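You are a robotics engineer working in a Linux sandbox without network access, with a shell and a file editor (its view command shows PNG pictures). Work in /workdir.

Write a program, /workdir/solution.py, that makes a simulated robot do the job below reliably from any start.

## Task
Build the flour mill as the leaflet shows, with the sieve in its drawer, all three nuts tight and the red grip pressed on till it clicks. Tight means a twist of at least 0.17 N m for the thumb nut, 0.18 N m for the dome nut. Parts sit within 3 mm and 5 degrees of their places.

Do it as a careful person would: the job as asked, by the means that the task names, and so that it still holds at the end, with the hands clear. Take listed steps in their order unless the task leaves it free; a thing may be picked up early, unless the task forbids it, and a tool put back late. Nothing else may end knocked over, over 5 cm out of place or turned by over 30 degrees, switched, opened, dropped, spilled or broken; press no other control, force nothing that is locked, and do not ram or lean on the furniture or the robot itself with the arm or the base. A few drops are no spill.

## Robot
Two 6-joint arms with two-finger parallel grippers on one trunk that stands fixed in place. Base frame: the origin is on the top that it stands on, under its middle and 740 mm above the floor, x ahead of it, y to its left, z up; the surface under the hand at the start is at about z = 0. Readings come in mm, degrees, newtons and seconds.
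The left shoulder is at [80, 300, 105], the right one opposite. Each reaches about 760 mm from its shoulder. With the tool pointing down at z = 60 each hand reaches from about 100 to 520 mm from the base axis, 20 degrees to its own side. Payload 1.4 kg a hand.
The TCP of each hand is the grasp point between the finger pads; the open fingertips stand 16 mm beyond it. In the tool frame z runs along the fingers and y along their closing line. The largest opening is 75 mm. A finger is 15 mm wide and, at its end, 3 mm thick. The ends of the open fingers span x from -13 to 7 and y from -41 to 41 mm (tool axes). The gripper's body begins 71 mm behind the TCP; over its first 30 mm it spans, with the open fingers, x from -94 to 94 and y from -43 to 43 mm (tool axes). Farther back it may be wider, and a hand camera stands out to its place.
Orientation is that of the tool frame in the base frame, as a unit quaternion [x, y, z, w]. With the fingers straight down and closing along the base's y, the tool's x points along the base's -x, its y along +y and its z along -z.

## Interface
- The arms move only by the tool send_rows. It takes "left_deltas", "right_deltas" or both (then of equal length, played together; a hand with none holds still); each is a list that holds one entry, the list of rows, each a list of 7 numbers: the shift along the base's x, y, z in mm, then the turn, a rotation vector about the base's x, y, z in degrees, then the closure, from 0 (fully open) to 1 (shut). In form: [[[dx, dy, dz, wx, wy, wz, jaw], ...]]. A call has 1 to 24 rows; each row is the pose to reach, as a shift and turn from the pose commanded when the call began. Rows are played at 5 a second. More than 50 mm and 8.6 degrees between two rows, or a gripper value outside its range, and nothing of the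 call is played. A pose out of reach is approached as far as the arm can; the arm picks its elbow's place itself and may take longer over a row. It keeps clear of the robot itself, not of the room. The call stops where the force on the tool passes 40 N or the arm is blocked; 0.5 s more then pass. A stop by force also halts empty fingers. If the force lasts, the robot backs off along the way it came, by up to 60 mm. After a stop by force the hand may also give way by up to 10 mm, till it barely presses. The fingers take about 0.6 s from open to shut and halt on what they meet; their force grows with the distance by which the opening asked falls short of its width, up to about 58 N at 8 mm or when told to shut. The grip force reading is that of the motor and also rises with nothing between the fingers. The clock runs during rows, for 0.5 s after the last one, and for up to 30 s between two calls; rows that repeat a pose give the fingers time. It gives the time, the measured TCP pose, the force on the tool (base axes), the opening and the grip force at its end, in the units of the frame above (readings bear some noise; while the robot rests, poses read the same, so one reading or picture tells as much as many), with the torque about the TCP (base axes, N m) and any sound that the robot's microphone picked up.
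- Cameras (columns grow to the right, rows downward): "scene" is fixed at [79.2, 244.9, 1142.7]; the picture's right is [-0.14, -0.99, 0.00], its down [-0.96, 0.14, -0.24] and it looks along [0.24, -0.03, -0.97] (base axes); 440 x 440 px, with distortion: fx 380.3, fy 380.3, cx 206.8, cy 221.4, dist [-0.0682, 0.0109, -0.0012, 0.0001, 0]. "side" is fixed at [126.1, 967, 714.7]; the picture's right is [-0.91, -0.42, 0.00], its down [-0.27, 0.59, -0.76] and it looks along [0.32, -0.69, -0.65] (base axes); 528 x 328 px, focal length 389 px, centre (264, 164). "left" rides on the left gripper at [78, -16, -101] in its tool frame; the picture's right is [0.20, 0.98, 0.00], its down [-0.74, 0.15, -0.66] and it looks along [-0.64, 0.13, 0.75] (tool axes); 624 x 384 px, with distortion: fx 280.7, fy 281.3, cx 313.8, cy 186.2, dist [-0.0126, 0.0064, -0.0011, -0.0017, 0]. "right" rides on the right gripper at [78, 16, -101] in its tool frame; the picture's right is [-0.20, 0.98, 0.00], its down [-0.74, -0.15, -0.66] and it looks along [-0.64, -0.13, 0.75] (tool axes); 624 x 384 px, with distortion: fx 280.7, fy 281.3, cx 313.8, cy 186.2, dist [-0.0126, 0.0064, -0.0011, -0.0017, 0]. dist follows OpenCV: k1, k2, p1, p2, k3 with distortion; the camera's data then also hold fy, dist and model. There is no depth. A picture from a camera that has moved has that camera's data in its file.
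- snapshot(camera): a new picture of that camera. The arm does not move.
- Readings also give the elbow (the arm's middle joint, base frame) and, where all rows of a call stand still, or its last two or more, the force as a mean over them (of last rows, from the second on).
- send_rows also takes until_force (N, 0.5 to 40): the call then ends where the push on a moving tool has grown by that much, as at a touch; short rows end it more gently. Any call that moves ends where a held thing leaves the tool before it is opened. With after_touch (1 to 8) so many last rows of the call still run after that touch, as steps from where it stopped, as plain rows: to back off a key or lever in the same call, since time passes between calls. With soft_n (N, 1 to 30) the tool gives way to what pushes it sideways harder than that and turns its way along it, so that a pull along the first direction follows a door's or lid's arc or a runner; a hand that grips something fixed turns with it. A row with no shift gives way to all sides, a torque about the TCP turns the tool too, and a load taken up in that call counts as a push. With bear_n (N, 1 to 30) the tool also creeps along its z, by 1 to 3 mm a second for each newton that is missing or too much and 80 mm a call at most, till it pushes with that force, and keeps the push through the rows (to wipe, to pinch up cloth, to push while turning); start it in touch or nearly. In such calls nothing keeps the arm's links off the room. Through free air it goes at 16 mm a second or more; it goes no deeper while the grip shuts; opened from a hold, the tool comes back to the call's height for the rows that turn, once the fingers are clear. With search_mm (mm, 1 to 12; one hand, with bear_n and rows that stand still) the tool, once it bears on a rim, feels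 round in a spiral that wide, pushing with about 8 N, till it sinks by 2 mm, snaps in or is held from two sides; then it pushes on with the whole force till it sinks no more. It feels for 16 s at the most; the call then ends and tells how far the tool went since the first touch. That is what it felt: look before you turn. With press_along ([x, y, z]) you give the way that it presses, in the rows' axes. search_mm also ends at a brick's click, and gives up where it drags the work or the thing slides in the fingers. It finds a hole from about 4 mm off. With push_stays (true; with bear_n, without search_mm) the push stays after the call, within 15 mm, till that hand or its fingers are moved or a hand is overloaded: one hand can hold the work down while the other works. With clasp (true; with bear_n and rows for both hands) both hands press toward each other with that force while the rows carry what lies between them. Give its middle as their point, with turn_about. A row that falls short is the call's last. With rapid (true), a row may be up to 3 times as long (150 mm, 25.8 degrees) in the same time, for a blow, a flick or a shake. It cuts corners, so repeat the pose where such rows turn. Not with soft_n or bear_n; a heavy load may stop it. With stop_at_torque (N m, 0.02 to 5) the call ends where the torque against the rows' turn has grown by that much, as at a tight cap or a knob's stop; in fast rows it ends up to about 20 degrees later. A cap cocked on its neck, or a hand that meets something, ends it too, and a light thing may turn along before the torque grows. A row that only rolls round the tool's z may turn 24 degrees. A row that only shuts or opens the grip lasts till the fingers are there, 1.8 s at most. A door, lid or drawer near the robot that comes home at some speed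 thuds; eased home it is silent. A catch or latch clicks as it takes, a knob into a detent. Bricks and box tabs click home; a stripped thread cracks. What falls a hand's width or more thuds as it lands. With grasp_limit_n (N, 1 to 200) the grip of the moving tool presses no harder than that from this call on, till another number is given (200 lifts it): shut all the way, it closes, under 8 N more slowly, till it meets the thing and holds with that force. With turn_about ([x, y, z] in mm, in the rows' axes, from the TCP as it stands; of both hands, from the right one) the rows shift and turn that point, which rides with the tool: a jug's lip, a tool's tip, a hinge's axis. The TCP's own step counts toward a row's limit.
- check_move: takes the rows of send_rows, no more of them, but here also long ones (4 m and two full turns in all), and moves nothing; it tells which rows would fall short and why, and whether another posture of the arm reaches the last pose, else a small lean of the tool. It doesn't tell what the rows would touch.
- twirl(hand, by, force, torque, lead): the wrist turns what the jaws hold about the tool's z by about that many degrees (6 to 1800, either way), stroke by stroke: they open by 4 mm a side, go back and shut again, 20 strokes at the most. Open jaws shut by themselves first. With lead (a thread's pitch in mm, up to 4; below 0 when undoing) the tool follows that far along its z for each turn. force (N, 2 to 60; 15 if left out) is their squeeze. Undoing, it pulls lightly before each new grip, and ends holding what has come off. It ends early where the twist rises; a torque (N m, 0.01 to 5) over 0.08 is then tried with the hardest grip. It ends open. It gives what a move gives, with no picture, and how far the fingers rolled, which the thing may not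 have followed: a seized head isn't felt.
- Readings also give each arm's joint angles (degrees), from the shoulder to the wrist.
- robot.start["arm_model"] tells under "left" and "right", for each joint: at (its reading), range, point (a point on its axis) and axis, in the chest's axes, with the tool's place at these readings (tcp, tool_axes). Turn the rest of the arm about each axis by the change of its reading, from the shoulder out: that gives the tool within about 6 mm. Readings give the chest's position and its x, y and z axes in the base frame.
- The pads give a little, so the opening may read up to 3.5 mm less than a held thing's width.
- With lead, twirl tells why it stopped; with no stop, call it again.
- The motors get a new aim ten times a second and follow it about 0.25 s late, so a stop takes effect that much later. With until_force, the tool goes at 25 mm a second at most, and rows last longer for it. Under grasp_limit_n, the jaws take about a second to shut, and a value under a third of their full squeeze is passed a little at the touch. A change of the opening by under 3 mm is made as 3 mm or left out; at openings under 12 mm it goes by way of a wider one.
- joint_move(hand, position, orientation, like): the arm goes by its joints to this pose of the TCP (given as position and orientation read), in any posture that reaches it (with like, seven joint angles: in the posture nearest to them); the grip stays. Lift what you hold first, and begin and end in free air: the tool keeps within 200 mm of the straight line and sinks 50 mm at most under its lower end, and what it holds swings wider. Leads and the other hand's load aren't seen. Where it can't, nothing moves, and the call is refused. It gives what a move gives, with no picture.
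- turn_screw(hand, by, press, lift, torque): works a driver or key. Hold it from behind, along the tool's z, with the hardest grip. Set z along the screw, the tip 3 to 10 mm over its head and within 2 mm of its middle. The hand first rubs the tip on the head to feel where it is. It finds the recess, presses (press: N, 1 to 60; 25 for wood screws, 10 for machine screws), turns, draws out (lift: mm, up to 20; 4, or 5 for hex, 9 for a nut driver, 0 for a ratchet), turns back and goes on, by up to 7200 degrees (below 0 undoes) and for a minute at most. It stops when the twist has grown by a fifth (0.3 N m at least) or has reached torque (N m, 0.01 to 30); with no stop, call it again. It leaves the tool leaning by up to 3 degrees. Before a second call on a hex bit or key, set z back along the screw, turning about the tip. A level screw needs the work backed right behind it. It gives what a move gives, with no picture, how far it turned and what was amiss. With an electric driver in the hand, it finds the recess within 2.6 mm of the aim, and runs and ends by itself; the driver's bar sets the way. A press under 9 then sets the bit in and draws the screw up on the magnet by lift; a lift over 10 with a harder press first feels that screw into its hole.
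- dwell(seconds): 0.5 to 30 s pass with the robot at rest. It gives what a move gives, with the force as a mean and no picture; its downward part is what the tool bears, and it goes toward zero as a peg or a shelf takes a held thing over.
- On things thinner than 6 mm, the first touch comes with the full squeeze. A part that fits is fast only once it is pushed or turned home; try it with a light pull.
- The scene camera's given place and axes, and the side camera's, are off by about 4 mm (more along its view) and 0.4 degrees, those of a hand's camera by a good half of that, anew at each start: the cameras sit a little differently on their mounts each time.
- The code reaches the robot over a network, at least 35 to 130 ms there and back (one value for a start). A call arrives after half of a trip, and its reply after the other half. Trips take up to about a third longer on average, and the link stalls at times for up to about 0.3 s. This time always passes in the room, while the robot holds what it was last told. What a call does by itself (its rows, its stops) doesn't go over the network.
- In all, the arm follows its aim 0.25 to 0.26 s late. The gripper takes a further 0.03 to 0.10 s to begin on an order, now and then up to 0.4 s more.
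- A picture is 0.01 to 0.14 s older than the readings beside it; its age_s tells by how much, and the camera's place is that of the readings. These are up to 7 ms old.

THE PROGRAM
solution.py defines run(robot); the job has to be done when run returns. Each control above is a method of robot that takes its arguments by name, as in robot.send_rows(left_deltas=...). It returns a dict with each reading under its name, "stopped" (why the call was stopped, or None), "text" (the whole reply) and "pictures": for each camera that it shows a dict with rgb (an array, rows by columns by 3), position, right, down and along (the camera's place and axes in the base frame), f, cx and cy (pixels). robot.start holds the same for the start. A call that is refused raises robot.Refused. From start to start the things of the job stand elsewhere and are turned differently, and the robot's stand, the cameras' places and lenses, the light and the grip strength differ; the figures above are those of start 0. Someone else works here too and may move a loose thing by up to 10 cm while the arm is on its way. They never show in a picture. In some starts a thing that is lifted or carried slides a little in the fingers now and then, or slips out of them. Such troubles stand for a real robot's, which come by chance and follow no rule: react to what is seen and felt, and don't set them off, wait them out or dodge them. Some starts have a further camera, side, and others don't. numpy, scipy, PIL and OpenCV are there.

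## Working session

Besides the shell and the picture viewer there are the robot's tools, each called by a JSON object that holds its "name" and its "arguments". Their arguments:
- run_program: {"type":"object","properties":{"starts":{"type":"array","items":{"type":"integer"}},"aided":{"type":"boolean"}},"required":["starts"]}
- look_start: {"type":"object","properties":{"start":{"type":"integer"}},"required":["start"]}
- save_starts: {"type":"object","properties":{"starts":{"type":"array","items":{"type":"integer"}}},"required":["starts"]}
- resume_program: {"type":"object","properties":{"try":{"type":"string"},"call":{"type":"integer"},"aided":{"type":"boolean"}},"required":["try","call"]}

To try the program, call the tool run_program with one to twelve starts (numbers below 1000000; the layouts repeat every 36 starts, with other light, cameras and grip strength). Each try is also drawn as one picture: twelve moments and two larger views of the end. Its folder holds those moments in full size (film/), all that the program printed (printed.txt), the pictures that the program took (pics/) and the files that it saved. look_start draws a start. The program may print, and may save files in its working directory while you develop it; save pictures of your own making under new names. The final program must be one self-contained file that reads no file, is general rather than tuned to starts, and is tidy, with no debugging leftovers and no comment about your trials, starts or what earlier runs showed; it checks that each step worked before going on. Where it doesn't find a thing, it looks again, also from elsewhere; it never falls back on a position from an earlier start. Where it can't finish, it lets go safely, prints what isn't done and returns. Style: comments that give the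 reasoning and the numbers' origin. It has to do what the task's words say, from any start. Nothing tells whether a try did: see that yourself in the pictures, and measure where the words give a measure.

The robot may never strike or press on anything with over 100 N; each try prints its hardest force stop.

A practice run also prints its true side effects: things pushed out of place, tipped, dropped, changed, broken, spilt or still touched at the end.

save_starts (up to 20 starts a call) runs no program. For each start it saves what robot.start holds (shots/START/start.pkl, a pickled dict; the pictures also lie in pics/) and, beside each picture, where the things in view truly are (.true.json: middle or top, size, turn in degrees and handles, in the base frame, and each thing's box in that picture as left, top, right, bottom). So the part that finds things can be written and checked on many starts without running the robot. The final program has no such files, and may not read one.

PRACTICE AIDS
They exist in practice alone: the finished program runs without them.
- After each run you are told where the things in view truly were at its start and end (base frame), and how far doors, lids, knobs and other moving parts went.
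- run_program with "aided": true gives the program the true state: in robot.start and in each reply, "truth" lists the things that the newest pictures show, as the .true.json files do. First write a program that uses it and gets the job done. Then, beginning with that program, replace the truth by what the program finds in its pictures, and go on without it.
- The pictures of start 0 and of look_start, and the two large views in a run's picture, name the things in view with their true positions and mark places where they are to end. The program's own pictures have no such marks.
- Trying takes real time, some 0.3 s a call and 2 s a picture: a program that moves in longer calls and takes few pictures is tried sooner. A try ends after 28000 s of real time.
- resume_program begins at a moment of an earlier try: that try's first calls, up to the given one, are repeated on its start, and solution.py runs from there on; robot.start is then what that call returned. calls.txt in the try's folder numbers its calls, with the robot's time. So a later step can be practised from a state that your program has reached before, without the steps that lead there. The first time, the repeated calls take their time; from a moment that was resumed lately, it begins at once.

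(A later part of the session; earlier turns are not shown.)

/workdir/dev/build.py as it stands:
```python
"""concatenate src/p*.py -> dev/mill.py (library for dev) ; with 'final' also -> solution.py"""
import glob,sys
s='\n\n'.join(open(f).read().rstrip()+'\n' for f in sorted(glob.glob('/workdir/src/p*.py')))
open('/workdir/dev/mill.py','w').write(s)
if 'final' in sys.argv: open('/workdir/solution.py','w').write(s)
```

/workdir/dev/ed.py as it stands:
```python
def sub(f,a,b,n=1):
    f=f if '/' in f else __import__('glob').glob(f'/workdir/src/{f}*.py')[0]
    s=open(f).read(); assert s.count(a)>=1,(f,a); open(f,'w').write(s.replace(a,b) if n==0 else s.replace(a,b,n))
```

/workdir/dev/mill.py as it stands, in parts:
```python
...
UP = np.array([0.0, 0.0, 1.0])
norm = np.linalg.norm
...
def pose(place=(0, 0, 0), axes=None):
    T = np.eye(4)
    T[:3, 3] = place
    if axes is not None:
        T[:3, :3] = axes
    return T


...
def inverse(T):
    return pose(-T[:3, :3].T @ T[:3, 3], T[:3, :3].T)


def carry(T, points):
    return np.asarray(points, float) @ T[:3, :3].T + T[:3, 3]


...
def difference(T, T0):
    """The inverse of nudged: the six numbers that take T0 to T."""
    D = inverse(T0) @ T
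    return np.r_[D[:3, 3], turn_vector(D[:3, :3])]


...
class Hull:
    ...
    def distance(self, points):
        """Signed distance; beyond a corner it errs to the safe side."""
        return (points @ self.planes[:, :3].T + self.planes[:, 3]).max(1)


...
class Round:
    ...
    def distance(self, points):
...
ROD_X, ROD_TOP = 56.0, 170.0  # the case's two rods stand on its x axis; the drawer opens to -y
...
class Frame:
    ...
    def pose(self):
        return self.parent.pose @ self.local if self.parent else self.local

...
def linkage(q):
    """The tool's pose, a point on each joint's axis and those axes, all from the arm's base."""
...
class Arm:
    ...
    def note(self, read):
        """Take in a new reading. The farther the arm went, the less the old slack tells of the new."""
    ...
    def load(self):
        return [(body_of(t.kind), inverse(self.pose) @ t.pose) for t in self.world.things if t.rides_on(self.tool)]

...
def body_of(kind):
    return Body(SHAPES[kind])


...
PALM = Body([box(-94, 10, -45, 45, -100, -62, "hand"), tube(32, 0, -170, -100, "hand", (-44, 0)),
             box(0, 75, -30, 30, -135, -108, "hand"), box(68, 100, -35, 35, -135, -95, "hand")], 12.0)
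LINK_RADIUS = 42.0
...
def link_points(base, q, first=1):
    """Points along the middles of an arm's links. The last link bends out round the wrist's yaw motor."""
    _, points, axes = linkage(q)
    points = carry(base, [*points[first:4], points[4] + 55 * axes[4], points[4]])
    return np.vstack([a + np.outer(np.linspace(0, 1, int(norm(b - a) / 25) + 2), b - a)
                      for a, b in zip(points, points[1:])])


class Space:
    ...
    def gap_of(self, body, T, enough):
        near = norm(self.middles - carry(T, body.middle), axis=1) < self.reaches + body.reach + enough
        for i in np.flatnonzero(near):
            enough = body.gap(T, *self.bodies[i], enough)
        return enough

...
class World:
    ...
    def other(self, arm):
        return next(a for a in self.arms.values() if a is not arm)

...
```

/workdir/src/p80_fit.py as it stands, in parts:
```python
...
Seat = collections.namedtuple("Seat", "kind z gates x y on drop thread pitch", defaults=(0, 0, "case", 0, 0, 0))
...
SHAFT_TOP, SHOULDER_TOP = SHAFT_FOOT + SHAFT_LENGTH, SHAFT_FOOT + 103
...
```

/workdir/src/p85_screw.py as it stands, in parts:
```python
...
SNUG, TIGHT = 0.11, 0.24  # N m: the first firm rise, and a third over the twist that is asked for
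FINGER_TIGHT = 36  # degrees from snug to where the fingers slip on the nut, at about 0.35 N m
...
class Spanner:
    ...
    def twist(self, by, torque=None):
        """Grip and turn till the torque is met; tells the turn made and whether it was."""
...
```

```bash
cd /workdir; python - <<'E'
import pickle,numpy as np
o=pickle.load(open('runs/053_start15/self.pkl','rb'))
for side in('right','left'):
    L=[d for d in o if d['side']==side]
    ok=[d for d in L if 'every row' in d['text']]
    print(side,len(L),len(ok))
    for d in L[:45]: print('  ',round(d['g'],1),d['yaw'],d['lean'],np.round(d['qs'][0]),'OK' if d in ok else d['text'][d['text'].find('short'):][:90].replace('\n',' ')) if False else print('  ',round(d['g'],1),d['yaw'],d['lean'],np.round(d['qs'][0]),'OK' if 'every row' in d['text'] else d['text'][d['text'].find('short'):][:80].replace('\n',' '))
    print([ (round(d['g']),d['yaw'],d['lean']) for d in L if 'every row' in d['text']])
E
```

```text
right 130 28
   4.5 40 -40 [ 30.  18. 133.  69.  -6.   7.] short: row 12 (row 12: the arm would meet the robot's body; short by 6.0 mm and 
   2.8 10 -40 [ 11.  19. 131.  70.   1.  -1.] OK
   2.8 0 -40 [  5.  18. 132.  70.   3.  -4.] OK
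   2.6 50 -40 [ 37.  17. 134.  69.  -8.  10.] short: row 12 (row 12: the arm would meet the robot's body; short by 14.0 mm and
   2.0 30 -40 [ 24.  18. 132.  70.  -4.   5.] OK
   1.4 20 -40 [ 18.  19. 131.  70.  -2.   2.] OK
   0.2 40 -35 [ 30.  12. 135.  67.  -6.   8.] short: row 11, 12 (row 11: the arm would meet the robot's body; short by 21.0 mm
   -1.0 60 -40 [ 44.  15. 136.  68. -10.  13.] short: row 11, 12 (row 11: the arm would meet the robot's body; short by 20.0 mm
   -2.0 290 -40 [-42.   8. 145.  64.  17. -22.] short: row 10, 11, 12 (row 10: the arm would meet the robot's body; short by 18.
   -2.1 50 -35 [ 36.  11. 136.  67.  -8.  11.] short: row 10, 11, 12 (row 10: the arm would meet the robot's body; short by 4.0
   -2.4 10 -35 [ 11.  13. 134.  68.   1.  -1.] short: row 12 (row 12: the arm would meet the robot's body; short by 8.0 mm and 
   -2.5 300 -35 [-34.   5. 144.  64.  15. -22.] short: row 10, 11 (row 10: the arm would meet the robot's body; short by 12.0 mm
   -2.5 350 -40 [ -2.  18. 132.  70.   5.  -6.] OK
   -2.7 70 -40 [ 50.  14. 138.  67. -13.  15.] short: row 10, 11, 12 (row 10: the arm would meet the robot's body; short by 5.0
   -2.9 300 -30 [-32.  -2. 146.  63.  13. -24.] short: row 10, 11, 12 (row 10: the arm would meet the robot's body; short by 17.
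   -3.0 0 -35 [  5.  13. 134.  68.   3.  -4.] OK
   -3.1 80 -30 [ 55.   0. 144.  63. -12.  22.] short: row 10, 11, 12 (row 10: the arm would meet the robot's body; short by 11.
   -3.2 30 -35 [ 24.  13. 134.  68.  -4.   5.] short: row 10, 11, 12 (row 10: the arm would meet the robot's body; short by 4.0
   -3.5 90 -40 [ 64.  10. 143.  65. -16.  20.] short: row 10, 11, 12 (row 10: the arm would meet the robot's body; short by 16.
   -3.9 310 -25 [-24.  -5. 145.  63.  11. -24.] short: row 10, 11, 12 (row 10: the arm would meet the robot's body; short by 13.
   -3.9 300 -40 [-35.  11. 142.  65.  16. -19.] short: row 10 (row 10: the arm would meet the robot's body; short by 9.0 mm and 
   -4.1 80 -40 [ 57.  12. 140.  66. -14.  18.] short: row 10, 11, 12 (row 10: the arm would meet the robot's body; short by 7.0
   -4.2 20 -35 [ 17.  13. 134.  68.  -1.   2.] short: row 11, 12 (row 11: the arm would meet the robot's body; short by 17.0 mm
   -4.8 80 -35 [ 56.   6. 142.  64. -13.  20.] short: row 10, 11, 12 (row 10: the arm would meet the robot's body; short by 7.0
   -5.0 40 -30 [ 29.   6. 138.  66.  -5.   9.] short: row 10, 11, 12 (row 10: the arm would meet the robot's body; short by 10.
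   -5.2 310 -30 [-26.   1. 143.  64.  12. -21.] short: row 10 (row 10: the arm would meet the robot's body; short by 7.0 mm and 
   -5.6 60 -35 [ 43.  10. 138.  66. -10.  14.] short: row 10, 11, 12 (row 10: the arm would meet the robot's body; short by 8.0
   -5.7 90 -35 [ 63.   4. 145.  64. -15.  23.] short: row 10, 11, 12 (row 10: the arm would meet the robot's body; short by 15.
   -6.1 310 -35 [-27.   7. 141.  65.  13. -19.] OK
   -6.5 290 -35 [-41.   2. 146.  63.  16. -24.] short: row 10, 11, 12 (row 10: the arm would meet the robot's body; short by 22.
   -6.6 70 -35 [ 49.   8. 140.  65. -12.  17.] short: row 10, 11, 12 (row 10: the arm would meet the robot's body; short by 7.0
   -6.6 340 -40 [ -8.  17. 134.  69.   8.  -9.] OK
   -7.4 70 -25 [ 47.  -4. 144.  63. -10.  21.] short: row 10, 11, 12 (row 10: the arm would meet the robot's body; short by 13.
   -7.8 310 -40 [-28.  13. 139.  66.  14. -17.] OK
   -7.9 70 -20 [ 45. -10. 146.  62.  -8.  24.] short: row 10, 11, 12 (row 10: the arm would meet the robot's body; short by 19.
   -8.4 70 -30 [ 48.   2. 142.  64. -11.  19.] short: row 10, 11, 12 (row 10: the arm would meet the robot's body; short by 7.0
   -8.6 310 -20 [-22. -11. 147.  62.   9. -26.] short: row 10, 11, 12 (row 10: the arm would meet the robot's body; short by 17.
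   -8.7 100 -40 [ 72.   7. 146.  64. -18.  23.] short: row 9, 10, 11, 12 (row 9: the arm would meet the robot's body; short by 5
   -9.2 80 -25 [ 53.  -6. 146.  62. -11.  25.] short: row 10, 11, 12 (row 10: the arm would meet the robot's body; short by 16.
   -9.4 350 -35 [ -1.  12. 135.  68.   5.  -7.] OK
   -9.7 30 -30 [ 23.   7. 137.  66.  -3.   6.] short: row 10, 11, 12 (row 10: the arm would meet the robot's body; short by 12.
   -9.7 50 -30 [ 36.   5. 139.  65.  -7.  13.] short: row 10, 11, 12 (row 10: the arm would meet the robot's body; short by 12.
   -9.7 10 -30 [ 11.   8. 136.  66.   1.  -1.] short: row 11, 12 (row 11: the arm would meet the robot's body; short by 19.0 mm
   -9.8 320 -15 [-14. -15. 148.  61.   6. -25.] short: row 10, 11, 12 (row 10: the arm would meet the robot's body; short by 12.
   -10.0 320 -25 [-18.  -3. 144.  63.   9. -20.] OK
[(3, 10, -40), (3, 0, -40), (2, 30, -40), (1, 20, -40), (-3, 350, -40), (-3, 0, -35), (-6, 310, -35), (-7, 340, -40), (-8, 310, -40), (-9, 350, -35), (-10, 320, -25), (-11, 330, -40), (-11, 320, -40), (-12, 320, -30), (-13, 320, -35), (-15, 340, -35), (-16, 330, -20), (-17, 330, -35), (-17, 350, -30), (-18, 330, -25), (-19, 330, -15), (-20, 330, -30), (-22, 340, -30), (-23, 340, -20), (-23, 340, -15), (-23, 350, -25), (-24, 340, -5), (-26, 340, -25)]
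left 37 4
   35.6 40 -40 [-68.  63.  49.  53. -38. 113.] OK
   23.5 40 -35 [-69.  64.  44.  59. -33. 113.] OK
   11.8 40 -30 [-70.  67.  36.  66. -28. 113.] OK
   0.1 230 45 [-74.  56.  52.  42. -36. -46.] OK
   -6.8 240 45 [-76.  51.  64.  30. -30. -35.] short: row 10, 11, 12 (row 10: the arm would meet the other arm; short by 3.0 mm
   -10.3 230 40 [-76.  61.  41.  52. -31. -47.] short: row 11, 12 (row 11: the arm would meet the other arm; short by 13.0 mm an
   -12.7 250 45 [-77.  47.  71.  22. -23. -25.] short: row 10, 11, 12 (row 10: the arm would meet the other arm; short by 12.0 m
   -16.5 240 40 [-77.  55.  54.  40. -26. -36.] short: row 10, 11, 12 (row 10: the arm would meet the other arm; short by 13.0 m
   -18.1 260 45 [-79.  44.  76.  16. -15. -15.] short: row 10, 11, 12 (row 10: the arm would meet the other arm; short by 23.0 m
   -21.3 250 40 [-78.  51.  62.  32. -20. -26.] short: row 10, 11, 12 (row 10: the arm would meet the other arm; short by 24.0 m
   -23.1 270 45 [-81.  43.  79.  13.  -7.  -7.] short: row 10, 11, 12 (row 10: the arm would meet the other arm; short by 28.0 m
   -24.5 300 35 [-85.  55.  53.  40.  14.  21.] short: row 10, 11, 12 (row 10: the arm would meet the other arm; short by 38.0 m
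   -24.6 290 40 [-84.  47.  68.  25.   9.  11.] short: row 10, 11, 12 (row 10: the arm would meet the other arm; short by 36.0 m
   -24.6 290 35 [-84.  53.  57.  36.   8.  11.] short: row 10, 11, 12 (row 10: the arm would meet the other arm; short by 35.0 m
   -24.9 290 45 [-84.  44.  78.  14.  10.  10.] short: row 10, 11, 12 (row 10: the arm would meet the other arm; short by 35.0 m
   -24.9 300 40 [-85.  49.  65.  29.  16.  20.] short: row 10, 11, 12 (row 10: the arm would meet the other arm; short by 38.0 m
   -25.2 300 45 [-86.  45.  75.  18.  18.  19.] short: row 10, 11, 12 (row 10: the arm would meet the other arm; short by 38.0 m
   -25.4 290 30 [-83.  61.  40.  50.   7.  11.] short: row 10, 11, 12 (row 10: the arm would meet the other arm; short by 35.0 m
   -25.6 280 45 [-82.  43.  79.  13.   2.   2.] short: row 10, 11, 12 (row 10: the arm would meet the other arm; short by 31.0 m
   -25.7 280 30 [-82.  60.  42.  49.   1.   2.] short: row 10, 11, 12 (row 10: the arm would meet the other arm; short by 38.0 m
   -26.0 240 35 [-78.  61.  40.  51. -23. -37.] short: row 10, 11, 12 (row 10: the arm would meet the other arm; short by 26.0 m
   -26.4 280 35 [-82.  52.  58.  35.   1.   2.] short: row 10, 11, 12 (row 10: the arm would meet the other arm; short by 38.0 m
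   -26.5 260 40 [-79.  48.  67.  27. -13. -16.] short: row 10, 11, 12 (row 10: the arm would meet the other arm; short by 31.0 m
   -27.0 280 40 [-82.  47.  70.  24.   2.   2.] short: row 10, 11, 12 (row 10: the arm would meet the other arm; short by 35.0 m
   -28.2 310 35 [-86.  58.  46.  46.  20.  31.] short: row 10, 11, 12 (row 10: the arm would meet the other arm; short by 48.0 m
   -28.6 270 40 [-81.  47.  69.  24.  -6.  -7.] short: row 10, 11, 12 (row 10: the arm would meet the other arm; short by 32.0 m
   -29.5 310 40 [-87.  52.  59.  35.  23.  30.] short: row 10, 11, 12 (row 10: the arm would meet the other arm; short by 47.0 m
   -30.1 250 35 [-79.  56.  49.  43. -17. -26.] short: row 10, 11, 12 (row 10: the arm would meet the other arm; short by 35.0 m
   -30.3 310 45 [-88.  48.  69.  25.  26.  29.] short: row 10, 11, 12 (row 10: the arm would meet the other arm; short by 48.0 m
   -30.8 270 35 [-81.  52.  57.  36.  -5.  -7.] short: row 10, 11, 12 (row 10: the arm would meet the other arm; short by 35.0 m
   -31.6 270 30 [-81.  60.  41.  49.  -4.  -8.] short: row 10, 11, 12 (row 10: the arm would meet the other arm; short by 39.0 m
   -32.8 260 35 [-80.  54.  55.  38. -11. -17.] short: row 10, 11, 12 (row 10: the arm would meet the other arm; short by 37.0 m
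   -36.4 320 45 [-89.  53.  60.  35.  32.  39.] short: row 10, 11, 12 (row 10: the arm would meet the other arm; short by 59.0 m
   -36.6 320 40 [-88.  57.  49.  44.  29.  40.] short: row 10, 11, 12 (row 10: the arm would meet the other arm; short by 58.0 m
   -37.1 260 30 [-80.  62.  38.  52. -10. -17.] short: row 10, 11, 12 (row 10: the arm would meet the other arm; short by 42.0 m
   -47.0 330 45 [-90.  60.  45.  49.  38.  51.] short: row 10, 11, 12 (row 10: the arm would meet the other arm; short by 69.0 m
   -53.3 160 -40 [ -96.   69.   37.   63.   39. -108.] short: row 10, 11, 12 (row 10: the arm would meet the other arm; short by 130.0 
[(36, 40, -40), (23, 40, -35), (12, 40, -30), (0, 230, 45)]
```

```bash
cd /workdir; cp -r src old/src_1900; export PYTHONPATH=$PYTHONPATH:/workdir/tmp:/workdir/dev:/workdir/src OMP_NUM_THREADS=1; python - <<'E'
from ed import sub
# --- clearance
sub('p55','''# The robot refuses poses with its rails within 60 mm of its own upper arm's axis, or its camera within 36.''',
'''# The robot refuses poses with the rails within 60 mm of the axis of an upper arm or foot, or the camera within 36.''')
sub('p55','''        self.links = link_points(other.base.pose, q, 0)
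''','''        self.links = link_points(other.base.pose, q, 0)
        self.feet = np.vstack([a.base.pose[:3, 3] - np.outer((0, 35, 70), UP) for a in (arm, other)])
        self.flimsy = np.array([body is body_of("leaflet") for body, _ in self.bodies])
''')
sub('p55','''    def gap_of(self, body, T, enough):
        near = norm(self.middles - carry(T, body.middle), axis=1) < self.reaches + body.reach + enough
        for i in np.flatnonzero(near):
            enough = body.gap(T, *self.bodies[i], enough)
        return enough

    def gap(self, q, opening, load=(), enough=15.0, tips=True):
        """The least gap at these joint readings. `load` lists (body, pose in the tool's frame).
        Without `tips` the fingers and the load may be at the table."""
''','''    def gap_of(self, body, T, enough, berth=0.0):
        pads = self.flimsy * berth
        near = norm(self.middles - carry(T, body.middle), axis=1) < self.reaches + body.reach + enough + pads
        for i in np.flatnonzero(near):
            enough = body.gap(T, *self.bodies[i], enough + pads[i]) - pads[i]
        return enough

    def gap(self, q, opening, load=(), enough=15.0, tips=True, berth=0.0):
        """The least gap at these joint readings. `load` lists (body, pose in the tool's frame).
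        Without `tips` the fingers and the load may be at the table. The leaflets count as larger by
        `berth`: their tops are known poorly, and a touch too light to be felt pushes them away."""
''')
sub('p55','''            enough = self.gap_of(body, at, enough + 4) - 4 if body is PALM else self.gap_of(body, at, enough)
        own = np.vstack([self.base[:3, 3] - np.outer((0, 35, 70), UP), links[:9]])
        hand = carry(T, PALM.points[::3])
''','''            less = 4 * (body is PALM)
            enough = self.gap_of(body, at, enough + less, berth) - less
        own, hand = np.vstack([self.feet, links[:9]]), carry(T, PALM.points[::3])
''')
sub('p55','''        near = cdist(self.middles, links).min(1) < self.reaches + LINK_RADIUS + enough
        for i in np.flatnonzero(near):
            body, at = self.bodies[i]
            enough = body.distance(carry(inverse(at), links), enough + LINK_RADIUS) - LINK_RADIUS
        return enough

    def free_between(self, q0, q1, margin, opening, load):
        """Is the straight way in joint space clear? The wider a gap, the longer the next stride."""
        speed = np.abs(q1 - q0) @ np.radians([560, 560, 420, 260, 210, 150])  # bounds any point's way
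        t = 0.0
        while t < 1:
            gap = self.gap(q0 + t * (q1 - q0), opening, load, 60.0)
            if gap < margin:
                return False
            t += max(10.0, 1.5 * (gap - margin)) / max(speed, 1.0)
        return True
''','''        radii = LINK_RADIUS + self.flimsy * berth
        for i in np.flatnonzero(cdist(self.middles, links).min(1) < self.reaches + radii + enough):
            body, at = self.bodies[i]
            enough = body.distance(carry(inverse(at), links), enough + radii[i]) - radii[i]
        return enough

    def free_between(self, q0, q1, margin, ends, load):
        """Is the straight way in joint space clear? The wider a gap, the longer the next stride. Near the
        (place, gap) ends of the whole route it can't be any clearer than they are."""
        speed = np.abs(q1 - q0) @ np.radians([700, 700, 420, 260, 210, 150])  # bounds any point's way
        t = 0.0
        while t < 1:
            q = q0 + t * (q1 - q0)
            place = (self.base @ linkage(q)[0])[:3, 3]
            gains = [(max(0.0, norm(place - end) - 70) / 6, gap) for end, gap in ends]
            berth = min(margin, *(gain for gain, _ in gains))
            spare = self.gap(q, self.arm.width, load, 60.0, berth=berth)
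            spare -= min(margin, *(gap - 2 + gain for gain, gap in gains))
            if spare < 0:
                return False
            t += max(12.0, 1.5 * spare) / max(speed, 1.0)
        return True
''')
sub('p55','''            for end, gap in zip((start, goal), gaps):
                if tuple(end) in (a, b):  # a leg can't be any clearer than its ends
                    margin = min(margin, gap - 2)
            return self.free_between(np.array(a), np.array(b), margin, opening, load)

        ends = [(self.base @ linkage(q)[0])[:3, 3] for q in (start, goal)]
''','''            return self.free_between(np.array(a), np.array(b), margin, list(zip(ends, gaps)), load)

        ends = [(self.base @ linkage(q)[0])[:3, 3] for q in (start, goal)]
''')
# --- shunning
sub('p70','cost + 6 * sum(norm(difference(tool, bad)) < 25','cost + 10 * sum(norm(difference(tool, bad)) < 25')
# --- survey
sub('p62','''            body = body_of(kind)
            overlaps = any(body.gap(T, body_of(t.kind), t.pose, 0.0) < -4 or t.kind == kind
                           and norm(t.place - T[:3, 3]) < body.reach for t in world.things if t.known)
            if thing and not overlaps and score > 0.8:
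''','''            if thing and score > 0.8 and not any(overlaps(kind, T, t) for t in world.things if t.known):
''')
sub('p62','''def locate(world''','''def overlaps(kind, T, other):
    """Would a thing at T be inside the other? Small ones may be so without their surfaces crossing."""
    body, its = body_of(kind), body_of(other.kind)
    apart = norm(carry(T, body.middle) - carry(other.pose, its.middle))
    return (apart < (body.reach if other.kind == kind else min(body.reach, its.reach, 20))
            or body.gap(T, its, other.pose, 0.0) < -4)


def locate(world''')
# --- nuts
sub('p85','''        for _ in range(3 if snug else 0):
            spanner.twist(FINGER_TIGHT)
            turn, tight = spanner.twist(20, TIGHT)
            arm.world.note("check", round(turn), tight)
            if tight and turn < 14:
                return spanner
''','''        stops = 0
        for _ in range(3 if snug else 0):
            spanner.twist(FINGER_TIGHT)
            turn, tight = spanner.twist(20, TIGHT)
            arm.world.note("check", round(turn), tight)
            stops = stops + 1 if tight else 0
            if tight and turn < 14 or stops > 1:  # the soft wrist alone gives by 10 to 16 degrees at this twist
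                return spanner
''')
sub('p80','Seat("bridge", 146, (SHAFT_TOP, ROD_TOP)),','Seat("bridge", 146, (SHAFT_TOP, ROD_TOP, 154)),')
E
python dev/build.py; sed -n 1,96p src/p85_screw.py; sed -n 175,250p src/p80_fit.py; cat dev/fake.py | head -80
```

```text
# ----------------------------------------------------------------------------
# Nuts. The hand can't point straight down at the top of the mill, so the whole
# arm swings the leaning fingers about the thread, stroke by stroke.
# ----------------------------------------------------------------------------

NUT_HOLD = 3.5  # the fingertips stay this far over the nut's foot, clear of what it is screwed down on
NUT_PLAY = 6.0  # on the way back each finger stands off by this much
SNUG, TIGHT = 0.11, 0.24  # N m: the first firm rise, and a third over the twist that is asked for
FINGER_TIGHT = 36  # degrees from snug to where the fingers slip on the nut, at about 0.35 N m


def plan_stroke(space, kind, T):
    """The grasp and the first and last spin of the longest clockwise stroke round a nut at T."""
    best = (None, 0, 0)
    opening = opened(HOLDS[kind][0].width, NUT_PLAY)
    facing = round(space.arm.radial(T[:3, 3]) - yaw_of(T))
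    for lean in (30, 35, 25, 40, 45):
        grasp, first = leaning((0, 0, NUT_HOLD), 0, lean), None
        for spin in range(facing + 80, facing - 85, -5):
            qs = [space.arm.joints_for(lifted(T @ spun(spin) @ grasp, h)) for h in (-8, 3, 12)]
            if min(map(joint_room, qs)) < 5 or space.gap(qs[1], opening, enough=8) < 4:
                first = None
                continue
            first = spin if first is None else first
            if first - spin > best[1] - best[2]:
                best = (grasp, first, spin)
    return best


class Spanner:
    """One arm's strokes on one nut."""

    def __init__(self, arm, nut):
        self.arm, self.nut = arm, nut
        self.grasp, self.first, self.last = plan_stroke(Space(arm, [nut]), nut.kind, nut.pose)
        if self.first - self.last < 40:
            raise Trouble(f"no room to turn the {nut.kind}")
        self.width = HOLDS[nut.kind][0].width
        self.open = opened(self.width, NUT_PLAY)

    def goal(self, spin, height=0.0):
        return lifted(self.nut.pose @ spun(spin) @ self.grasp, height)

    def spin(self):
        return self.first + wrap(yaw_of(inverse(self.nut.pose) @ self.arm.pose @ inverse(self.grasp)) - self.first)

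    def arc(self, start, end, height=0.0):
        """Rows of up to 20 degrees; the last is repeated, as rapid rows cut corners."""
        spins = np.linspace(start, end, int(abs(end - start) / 20.01) + 2)[1:]
        return [self.arm.aim_for(self.goal(spin, height)) for spin in (*spins, end)]

    def approach(self):
        self.arm.grip(self.open)
        over = [self.goal(self.first, height) for height in (25, 18)]
        self.arm.travel(next((T for T in over if joint_room(self.arm.joints_for(T)) > 2), self.goal(self.first, 12)))
        self.arm.world.look(self.arm, self.nut, self.nut.parent)
        self.arm.move(self.goal(self.first), step=8)

    def line_up(self):
        self.arm.world.look(self.arm, self.nut)
        settle(self.arm, self.goal(self.first), (FINGER_FRONT, 0, FINGER_TIP), 2.2, 1.6, tries=2)

    def spin_down(self, press):
        """A quick stroke and back, for a nut that runs freely."""
        forth, back = [self.arm.aim] + self.arc(self.first, self.last, -press), self.arc(self.last, self.first)
        back.insert(0, forth[-1])
        if self.arm.send(forth + back, [0] * len(forth) + [self.open] * len(back), rapid=True):
            self.swing_back()

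    def swing_back(self):
        self.arm.grip(self.open)
        start = self.spin()
        if norm(difference(self.goal(start), self.arm.pose)[:3]) > 10:
            self.arm.move(self.goal(start), step=6)
        self.arm.send(self.arc(start, self.first), rapid=True)

    def twist(self, by, torque=None):
        """Grip and turn till the torque is met; tells the turn made and whether it was."""
        arm, start = self.arm, self.spin()
        if abs(arm.grip(0) - self.width + 1) > 3:
            raise Trouble(f"the fingers missed the {self.nut.kind}")
        if torque:
            stopped = arm.send(self.arc(start, start - by), rapid=True, stop_at_torque=torque)
        else:
            turns = np.linspace(0, by, int(abs(by) / 5) + 2)
            stopped = arm.send([arm.aim_for(self.goal(start - turn)) for turn in turns])
        arm.world.note("torque", np.round(arm.torque, 2).tolist())
        turn = start - self.spin()
        self.swing_back()
        return turn, "torque" in (stopped or "")


def screw_down(arm, nut, seat, attend=None):
    """Run a nut that sits on its thread down to its seat and tighten it. Before each stroke, attend
    is told how many millimetres are left."""
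    spanner = Spanner(arm, nut)
    if thing.kind in TWO_FOLD:  # such a wide part may be down at one end only
        z += 50 * math.sin(math.radians(lean_of(T)))
    return math.hypot(x - seat.x, y - seat.y) < 8 and seat.z - 12 < z < below


def let_go(arm, thing, seat, spin):
    """Open the fingers and look at the part: tells whether it is down on its seat, or on its thread."""
    world = arm.world
    base = world.the(seat.on)
    thing.hand_to(base)
    left, rest = thing.local, seated(seat, spin, seat.thread)
    arm.release(4)

    def expect():
        thing.known = True
        if seat is CRANK_SEAT:
            thing.put(base, rest @ DROOP, [1.5, 1.5, 0.7, 2, 2, 4])
        else:
            play = 1.2 if seat.gates == (SHAFT_TOP,) else 0.4
            thing.put(base, rest, [play, play, 1.2, 0.7, 0.7, 0 if thing.kind in ROUND else 1.0])

    expect()
    seen = False
    for height in (10, max(25, seat.gates[0] - left[2, 3])):
        arm.withdraw(height)
        seen = seen or world.look(arm, thing, base) or world.seen[thing]
    off = difference(thing.local, rest)
    world.note("seated", seen, off)
    if not seen and search(world, thing):
        raise Trouble(f"the {thing.kind} has fallen off")
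    if not seen:  # it was on its way down and is not on the table: its neighbours hide it
        expect()
        return True
    return off[2] < 4 if seat is CRANK_SEAT else off[2] < 2.6 and norm(off[3:5]) < 4


def bring(world, thing, seat, turns=None):
    """Take a part and lower it to its seat at one of the (cost, spin) turns. Returns the arm and spin."""
    base = world.the(seat.on)
    turns = turns or [(0, spin) for spin in spins(thing.kind)]

    def plan(space, grasp):
        return plan_put(space, seat, base.pose, grasp, turns)[0]

    arm = world.holder(thing)
    if threaded(world, thing, seat, seat.gates[0]):  # an earlier attempt has left it part way down
        if not arm:
            (cost, arm, spin, grasp), _ = ways_to_take(world, thing, lambda *_: 0)
            if cost == math.inf:
                raise Trouble(f"neither hand gets at the {thing.kind}")
            take_hold(arm, thing, grasp, spin)
        spin, release = yaw_of(inverse(base.pose) @ thing.pose), seat.drop
        spin = spin - wrap(spin, 180) if thing.kind in TWO_FOLD else spin
    else:
        arm = fetch(world, thing, plan)
        cost, spin, release = plan_put(Space(arm, [thing]), seat, base.pose, grasp_of(arm), turns)
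        if cost == math.inf:
            raise Trouble(f"the {thing.kind} has shifted too far in the fingers")
    try:
        lower(arm, thing, seat, spin, release)
    except Lost as lost:
        if lost.thing is not thing or not threaded(world, thing, seat, seat.gates[0] + 20):
            raise  # else it may only have slid down to where it belongs
    return arm, spin


def fit_part(world, thing, seat, turns=None):
    arm, spin = bring(world, thing, seat, turns)
    if not let_go(arm, thing, seat, spin):
        raise Trouble(f"the {thing.kind} is not down")
"""offline kinematic dry run: a perfect robot, nothing is seen"""
import sys,pickle,time,traceback,glob
sys.path.insert(0,'/workdir/dev')
import mill; from mill import *
np.set_printoptions(precision=1,suppress=True,linewidth=170)
START=pickle.load(open(sorted(glob.glob('/workdir/runs/041_start0/survey.pkl'))[0],'rb'))['start']
def frames():
    f=sys._getframe(); out={}
    while f: out.setdefault(f.f_code.co_name,f.f_locals); f=f.f_back
    return out
class Fake:
    class Refused(Exception): pass
    def __init__(s):
        s.start=START; s.T={h:read_pose(START,h) for h in('left','right')}; s.wd={'left':75.,'right':75.}; s.jaw={'left':0,'right':0}; s.t=0; s.n=0; s.hits={}; s.pics=0
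    def send_rows(s,**k):
        h=[x for x in k if x.endswith('_deltas')][0]; rows=np.array(k[h][0]); h=h[:-7]; T0=s.w.arms[h].aim; F=frames(); stopped=None; heard=None; s.n+=1
        assert 1<=len(rows)<=24
        prev=np.zeros(7); m=3 if k.get('rapid') else 1
        for r in rows:
            a=norm(turn_vector(turn_matrix(r[3:6])@turn_matrix(prev[3:6]).T))
            if norm(r[:3]-prev[:3])>50*m or a>8.6*m: raise s.Refused(f'row too long {norm(r[:3]-prev[:3]):.0f} {a:.1f} in '+' '.join(list(F)[2:7]))
            prev=r
        if 'stop_at_torque' in k and 'screw_down' in F and F['screw_down']['nut'].local[2,3]-F['screw_down']['seat'].z<0.1: stopped='torque'; rows=rows[:1]*[0,0,0,0,0,0,1]
        arm=s.w.arms[h]
        sp=Space(arm) if CHECK else None
        for r in rows:
            s.T[h]=pose(T0[:3,3]+r[:3],turn_matrix(r[3:6])@T0[:3,:3]); q=solve_joints(inverse(arm.origin)@s.T[h])
            if joint_room(q)<0: print('   OUT OF REACH',list(F)[2:7],q)
            if arm.held and q is not None: s.T[h]=arm.command(2*q-arm.laden(q))
            if CHECK and 'go' in F:
                g=sp.gap(q,arm.width,arm.load(),5)
                if g<1: s.hits[' '.join(list(F)[4:8])]=round(g,1)
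        j=rows[-1,6]
        if j<1: s.wd[h]=75*(1-j)
        elif s.jaw[h]<1:
            s.wd[h]=F['shut_on']['grasp'].width-1 if 'shut_on' in F else 23.5 if 'twist' in F else 7.2 if 'tighten_dome_nut' in F else 0
        s.jaw[h]=j
        if 'fit_grip' in F and 'force' in F['fit_grip']: heard='snap'
        s.t+=0.2*len(rows)+0.6
        r=dict(stopped=stopped,heard=heard)
        for h in s.T: r.update({h+'_position':s.T[h][:3,3],h+'_orientation':Rotation.from_matrix(s.T[h][:3,:3]).as_quat(),h+'_gripper_width':s.wd[h],h+'_wrist_force':[0,0,0],h+'_ft_torque':[0,0,0]})
        return r
def look(w,arm,*wanted,extra=2):
    w.robot.pics+=1; w.seen={}
    for t in wanted:   # is it in view at all?
        s=Sight(w.cam[arm.side],arm.eye.pose,t.solids,t.pose,w.hiders(t)) if CHECK else None
        w.seen[t]=True
        if s and len(s.points)<20:
            w.robot.hits['unseen %s in %s'%(t.kind,[n for n in list(frames())[2:] if n not in('look',)][0])]=len(s.points)
    F=frames()
    if 'let_go' in F and F['let_go']['seat'].kind=='crank': pass
    if 'tighten_dome_nut' in F: pass
    return True
World.look=look
mill.search=lambda w,*a,**k:None
def world_for(n):
    R=Fake(); w=World(R); R.w=w; w.cam={h:Picture(START['pictures'][h]) for h in('left','right')}
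    for a in w.arms.values():
        R.T[a.side]=a.command(PARKED[a.side]); a.note(R.T[a.side]); a.aim=a.read
    try: d=pickle.load(open(f'/workdir/tmp/cal/found_{n}.pkl','rb')); things,clutter=d['things'],d['clutter']
    except FileNotFoundError:
        things,clutter=pickle.load(open('/workdir/tmp/lay36.pkl','rb'))[n]
        things=list(things)+[('leaflet',upright(528,y)) for y in(-210,215)]
    seen={}
    for k,T in things:
        if k in TALL or k not in SHAPES: continue
        th=w.all(k)[seen.get(k,0)]; seen[k]=seen.get(k,0)+1; th.put(None,T,lying(k,1,1)); show(w,th,True)
    if not w.the('rack').known:
        s=[T[:3,3] for k,T in things if k=='shaft'][0]; ps=sorted((T[:3,3] for k,T in things if k=='pillar'),key=lambda p:norm(p-s))
        r=w.the('rack'); r.put(None,upright(ps[0][0],ps[0][1],0,bearing(s-ps[1])-90),lying('rack',1,1)); show(w,r,True)
    w.clutter=[(Body([tube(r,0,0,46,'clutter')],10.0),T) for r,T in clutter]
    kit=[carry(t.pose,body_of(t.kind).points)[:,:2] for t in w.things if t.kind!='leaflet' and t.known]; w.field=ConvexHull(np.vstack(kit)).equations; w.table_end[1,3]=max(415,np.vstack(kit)[:,1].max()+20)
    for t in w.things:
        if not t.known and t.kind!='leaflet':
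            sp=free_spots(w,t,(),0); t.put(None,sp[len(sp)//2][1],lying(t.kind,1,1)); t.known=True
    return w
CHECK='-c' in sys.argv
if __name__=='__main__':
    V='-v' in sys.argv
    for n in [int(a) for a in sys.argv[1:] if a[0]!='-']:
```

```bash
cd /workdir; for r in runs/049_* runs/050_* runs/051_*; do echo "$r $(awk '/=== .* the bridge/,/--- done the bridge/' $r/log.txt | grep -E '\* (end|TROUBLE|seated|felt)|done' | cut -c1-110 | sed 's/  */ /g' | tr '\n' '|' | cut -c1-520)"; done
```

```text
runs/049_start19  * end [-0.5 0.2 0.2 0.1 0.4 -0.1]| * seated True [-0. -0.1 -0.3 -0.7 0.1 0.1]|--- done the bridge t=608 cpu 6 | case at [384.0, 156.0, 85.0] y-174.0 t0; bridge rel(0,1,146) y0 t0|
runs/049_start20  * felt [ 1.3 -0.6 -10.3 0. -0. -0. ]| * end [ 1.3 -0.1 0.1 -0.5 -0.2 0.1]| * seated True [ 0.1 -0.2 0.1 0. 0.2 0.3]|--- done the bridge t=616 cpu 5 | case at [354.0, 359.0, 85.0] y-124.0 t0; bridge rel(-1,1,146) y0 t0|
runs/049_start21  * end [-1.3 0.3 0.3 0.2 0.5 0. ]| * seated True [ 0. 0.1 -0.4 -0.4 -0.2 0.1]|--- done the bridge t=694 cpu 6 | case at [410.0, 48.0, 85.0] y-173.0 t0; bridge rel(0,0,146) y-0 t0|
runs/049_start22  * end [-0.3 0.6 -0.1 -0. 0. -0. ]| * seated True [ 0. 0.3 -0.3 -0.3 -0.3 0.1]|--- done the bridge t=666 cpu 15 | case at [428.0, 70.0, 85.0] y-167.0 t0; bridge rel(0,0,146) y0 t0|
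runs/049_start23  * TROUBLE the right arm was stopped on its way: right hand out of reach, approached as far as the arm can| * felt [ 1.3 -0.5 0.2 1.4 1. -0. ]| * end [-1.5 0.2 -0.2 0.3 0. -0.2]| * seated True [-0.1 0.1 -0.2 -1.1 -0.7 0.3]|--- done the bridge t=717 cpu 23 | case at [385.0, 67.0, 85.0] y-174.0 t0; bridge rel(-1,0,146) y0 t0|
runs/049_start24  * end [-0.4 -0.1 0.1 0.3 0.2 -0. ]| * seated True [ 0. -0.3 -0.4 -0.4 -0.3 0.2]|--- done the bridge t=760 cpu 8 | case at [306.0, 60.0, 85.0] y180.0 t0; bridge rel(0,0,146) y-180 t0|
runs/050_start25 
runs/050_start26 
runs/050_start27  * end [-1.2 0.2 -0.1 -0.4 0.1 0. ]| * seated True [ 0. -0.1 -0.3 -1.3 -0.4 0.2]|--- done the bridge t=640 cpu 6 | case at [375.0, 40.0, 85.0] y-174.0 t0; bridge rel(0,0,146) y0 t0|
runs/050_start28  * felt [ 0.2 0.2 -10. -0.4 0.3 -0.2]| * end [ 1.3 0.3 -0.1 0.7 -0.2 -0. ]| * seated True [ 0.1 -0.1 0.1 1.5 -0.1 0.1]|--- done the bridge t=706 cpu 14 | case at [372.0, 26.0, 85.0] y-89.0 t0; bridge rel(0,0,146) y1 t0|
runs/050_start29  * end [ 1.1 -0.3 -0. 0.6 0.1 -0. ]| * seated True [-0.1 -0.2 -0.3 0.6 0.6 0.2]|--- done the bridge t=619 cpu 5 | case at [410.0, 42.0, 85.0] y-171.0 t0; bridge rel(0,1,146) y180 t0|
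runs/050_start30  * end [-0.8 0.2 -0.4 -0.1 0.3 0. ]| * seated True [-0. 0.1 -0.4 -0.5 -0. 0.1]|--- done the bridge t=730 cpu 6 | case at [395.0, 83.0, 85.0] y-66.0 t0; bridge rel(0,0,146) y0 t0|
runs/050_start31  * end [ 1. 0.2 0.1 1.6 -0.4 0. ]| * seated True [ 0. 0.2 -0.2 2.4 0.3 0.1]|--- done the bridge t=625 cpu 6 | case at [396.0, 285.0, 85.0] y-41.0 t0; bridge rel(1,1,146) y0 t0|
runs/051_start15  * end [-0. -0.1 -0. -0. 0. -0. ]| * seated True [ 0.1 -0.3 -0.2 -0.6 -0. -0. ]|--- done the bridge t=629 cpu 6 | case at [317.0, 55.0, 85.0] y169.0 t0; bridge rel(0,-1,146) y-180 t0|
runs/051_start20  * TROUBLE the bridge does not go on| * felt [ 1.2 0.2 -7.6 0. -0.4 0.2]| * TROUBLE the bridge does not go on| * end [ 0.8 -0.2 -0. -0.1 -0.1 0. ]| * seated True [-0. -0.3 -0.1 0.1 0.2 0.2]|--- done the bridge t=658 cpu 19 | case at [354.0, 357.0, 85.0] y-124.0 t0; bridge rel(0,0,146) y0 t0|
runs/051_start25  * TROUBLE the bridge does not go on| * end [ 0.6 -0.3 0.2 -0.1 -0.4 -0.1]| * seated True [ 0. 0.1 -0.4 0.2 0.2 -0.1]|--- done the bridge t=786 cpu 14 | case at [401.0, 75.0, 85.0] y-169.0 t0; bridge rel(0,0,146) y180 t0|
runs/051_start26  * felt [-1.8 2.1 -0.7 -0.7 -0.9 -0.2]| * end [ 1.4 -0. 0.3 -0.3 0.1 -0.2]| * seated True [ 0. 0.2 -0.2 0.5 -0.1 0.1]|--- done the bridge t=625 cpu 7 | case at [368.0, 332.0, 85.0] y-129.0 t0; bridge rel(0,0,146) y-0 t0|
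runs/051_start3  * end [-0.6 -0.2 -0.3 -0.3 -0. 0. ]| * seated True [-0. -0. -0.2 -0.8 -0.1 -0.1]|--- done the bridge t=623 cpu 6 | case at [392.0, 104.0, 85.0] y-75.0 t0; bridge rel(0,0,146) y-180 t0|
runs/051_start32  * end [ 0.6 -0.6 -0. 1. -0.1 -0.2]| * seated True [ 0. -0.4 -0.1 0.4 -0.1 0. ]|--- done the bridge t=909 cpu 6 | case at [342.0, 406.0, 85.0] y-122.0 t0; bridge rel(-1,1,146) y180 t0|
runs/051_start33  * end [-1. -0.2 0.3 0.3 0.6 0. ]| * seated True [ 0. -0.2 -0.4 -0.6 -0.4 0.2]|--- done the bridge t=794 cpu 6 | case at [386.0, 52.0, 85.0] y176.0 t0; bridge rel(0,0,146) y-0 t0|
runs/051_start34  * TROUBLE the fingers met something over the bridge| * end [ 1.2 -0.1 -0.2 0.4 0. 0.1]| * seated True [-0. -0.1 0.1 0.1 0.1 0.3]|--- done the bridge t=717 cpu 19 | case at [410.0, 89.0, 85.0] y-173.0 t0; bridge rel(0,0,146) y180 t0|
runs/051_start35  * end [-1.8 0.1 -0.4 -0.2 0.2 0.2]| * seated True [ 0. -0.1 -0.2 -0.3 -0.1 0.4]|--- done the bridge t=554 cpu 6 | case at [369.0, 288.0, 85.0] y-136.0 t0; bridge rel(1,1,146) y-180 t0|
```

```bash
cd /workdir; export PYTHONPATH=$PYTHONPATH:/workdir/tmp:/workdir/dev:/workdir/src OMP_NUM_THREADS=1; (timeout 280 python dev/fake.py 15 -v > tmp/f15.txt 2>&1 &) ; timeout 280 python dev/fake.py 3 -v > tmp/f3.txt 2>&1; sleep 5; grep -iE "spot|site|TROUBLE|nut|start|fail" tmp/f3.txt | cut -c1-170 | head -30; echo; grep -iE "spot|site|TROUBLE|nut|start|fail" tmp/f15.txt | cut -c1-170| head -30; tail -n2 tmp/f3.txt tmp/f15.txt
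```

```text
    site 10.8 [391.2  70.2] -93 to [391.2 150.2] -69 ['dome nut']
    spot dome nut left [469.9 300. ] 0 1.3 lean 0
    site 7.3 [391.2  70.2] -93 to [391.2 150.2] -69 []
    site 0.7 [390.3 149.9] -69 to [390.3 149.9] -69 []
the thumb nut
    way thumb nut 0.7 left 30 [np.float64(0.7)]
tightening the thumb nut
the thumb nut
    way thumb nut 2.1 left 30 [np.float64(0.8)]
tightening the thumb nut
the dome nut
    way dome nut 0.4 left 35 [np.float64(0.4)]
tightening the dome nut
3 OK cpu 58 sim 991 calls 555 pics 207 relays [] sites [] 0 hard [] ['the drawer 15', 'the crank 10'] 

==> tmp/f3.txt <==
pointing the crank again
3 OK cpu 58 sim 991 calls 555 pics 207 relays [] sites [] 0 hard [] ['the drawer 15', 'the crank 10'] 

==> tmp/f15.txt <==
```

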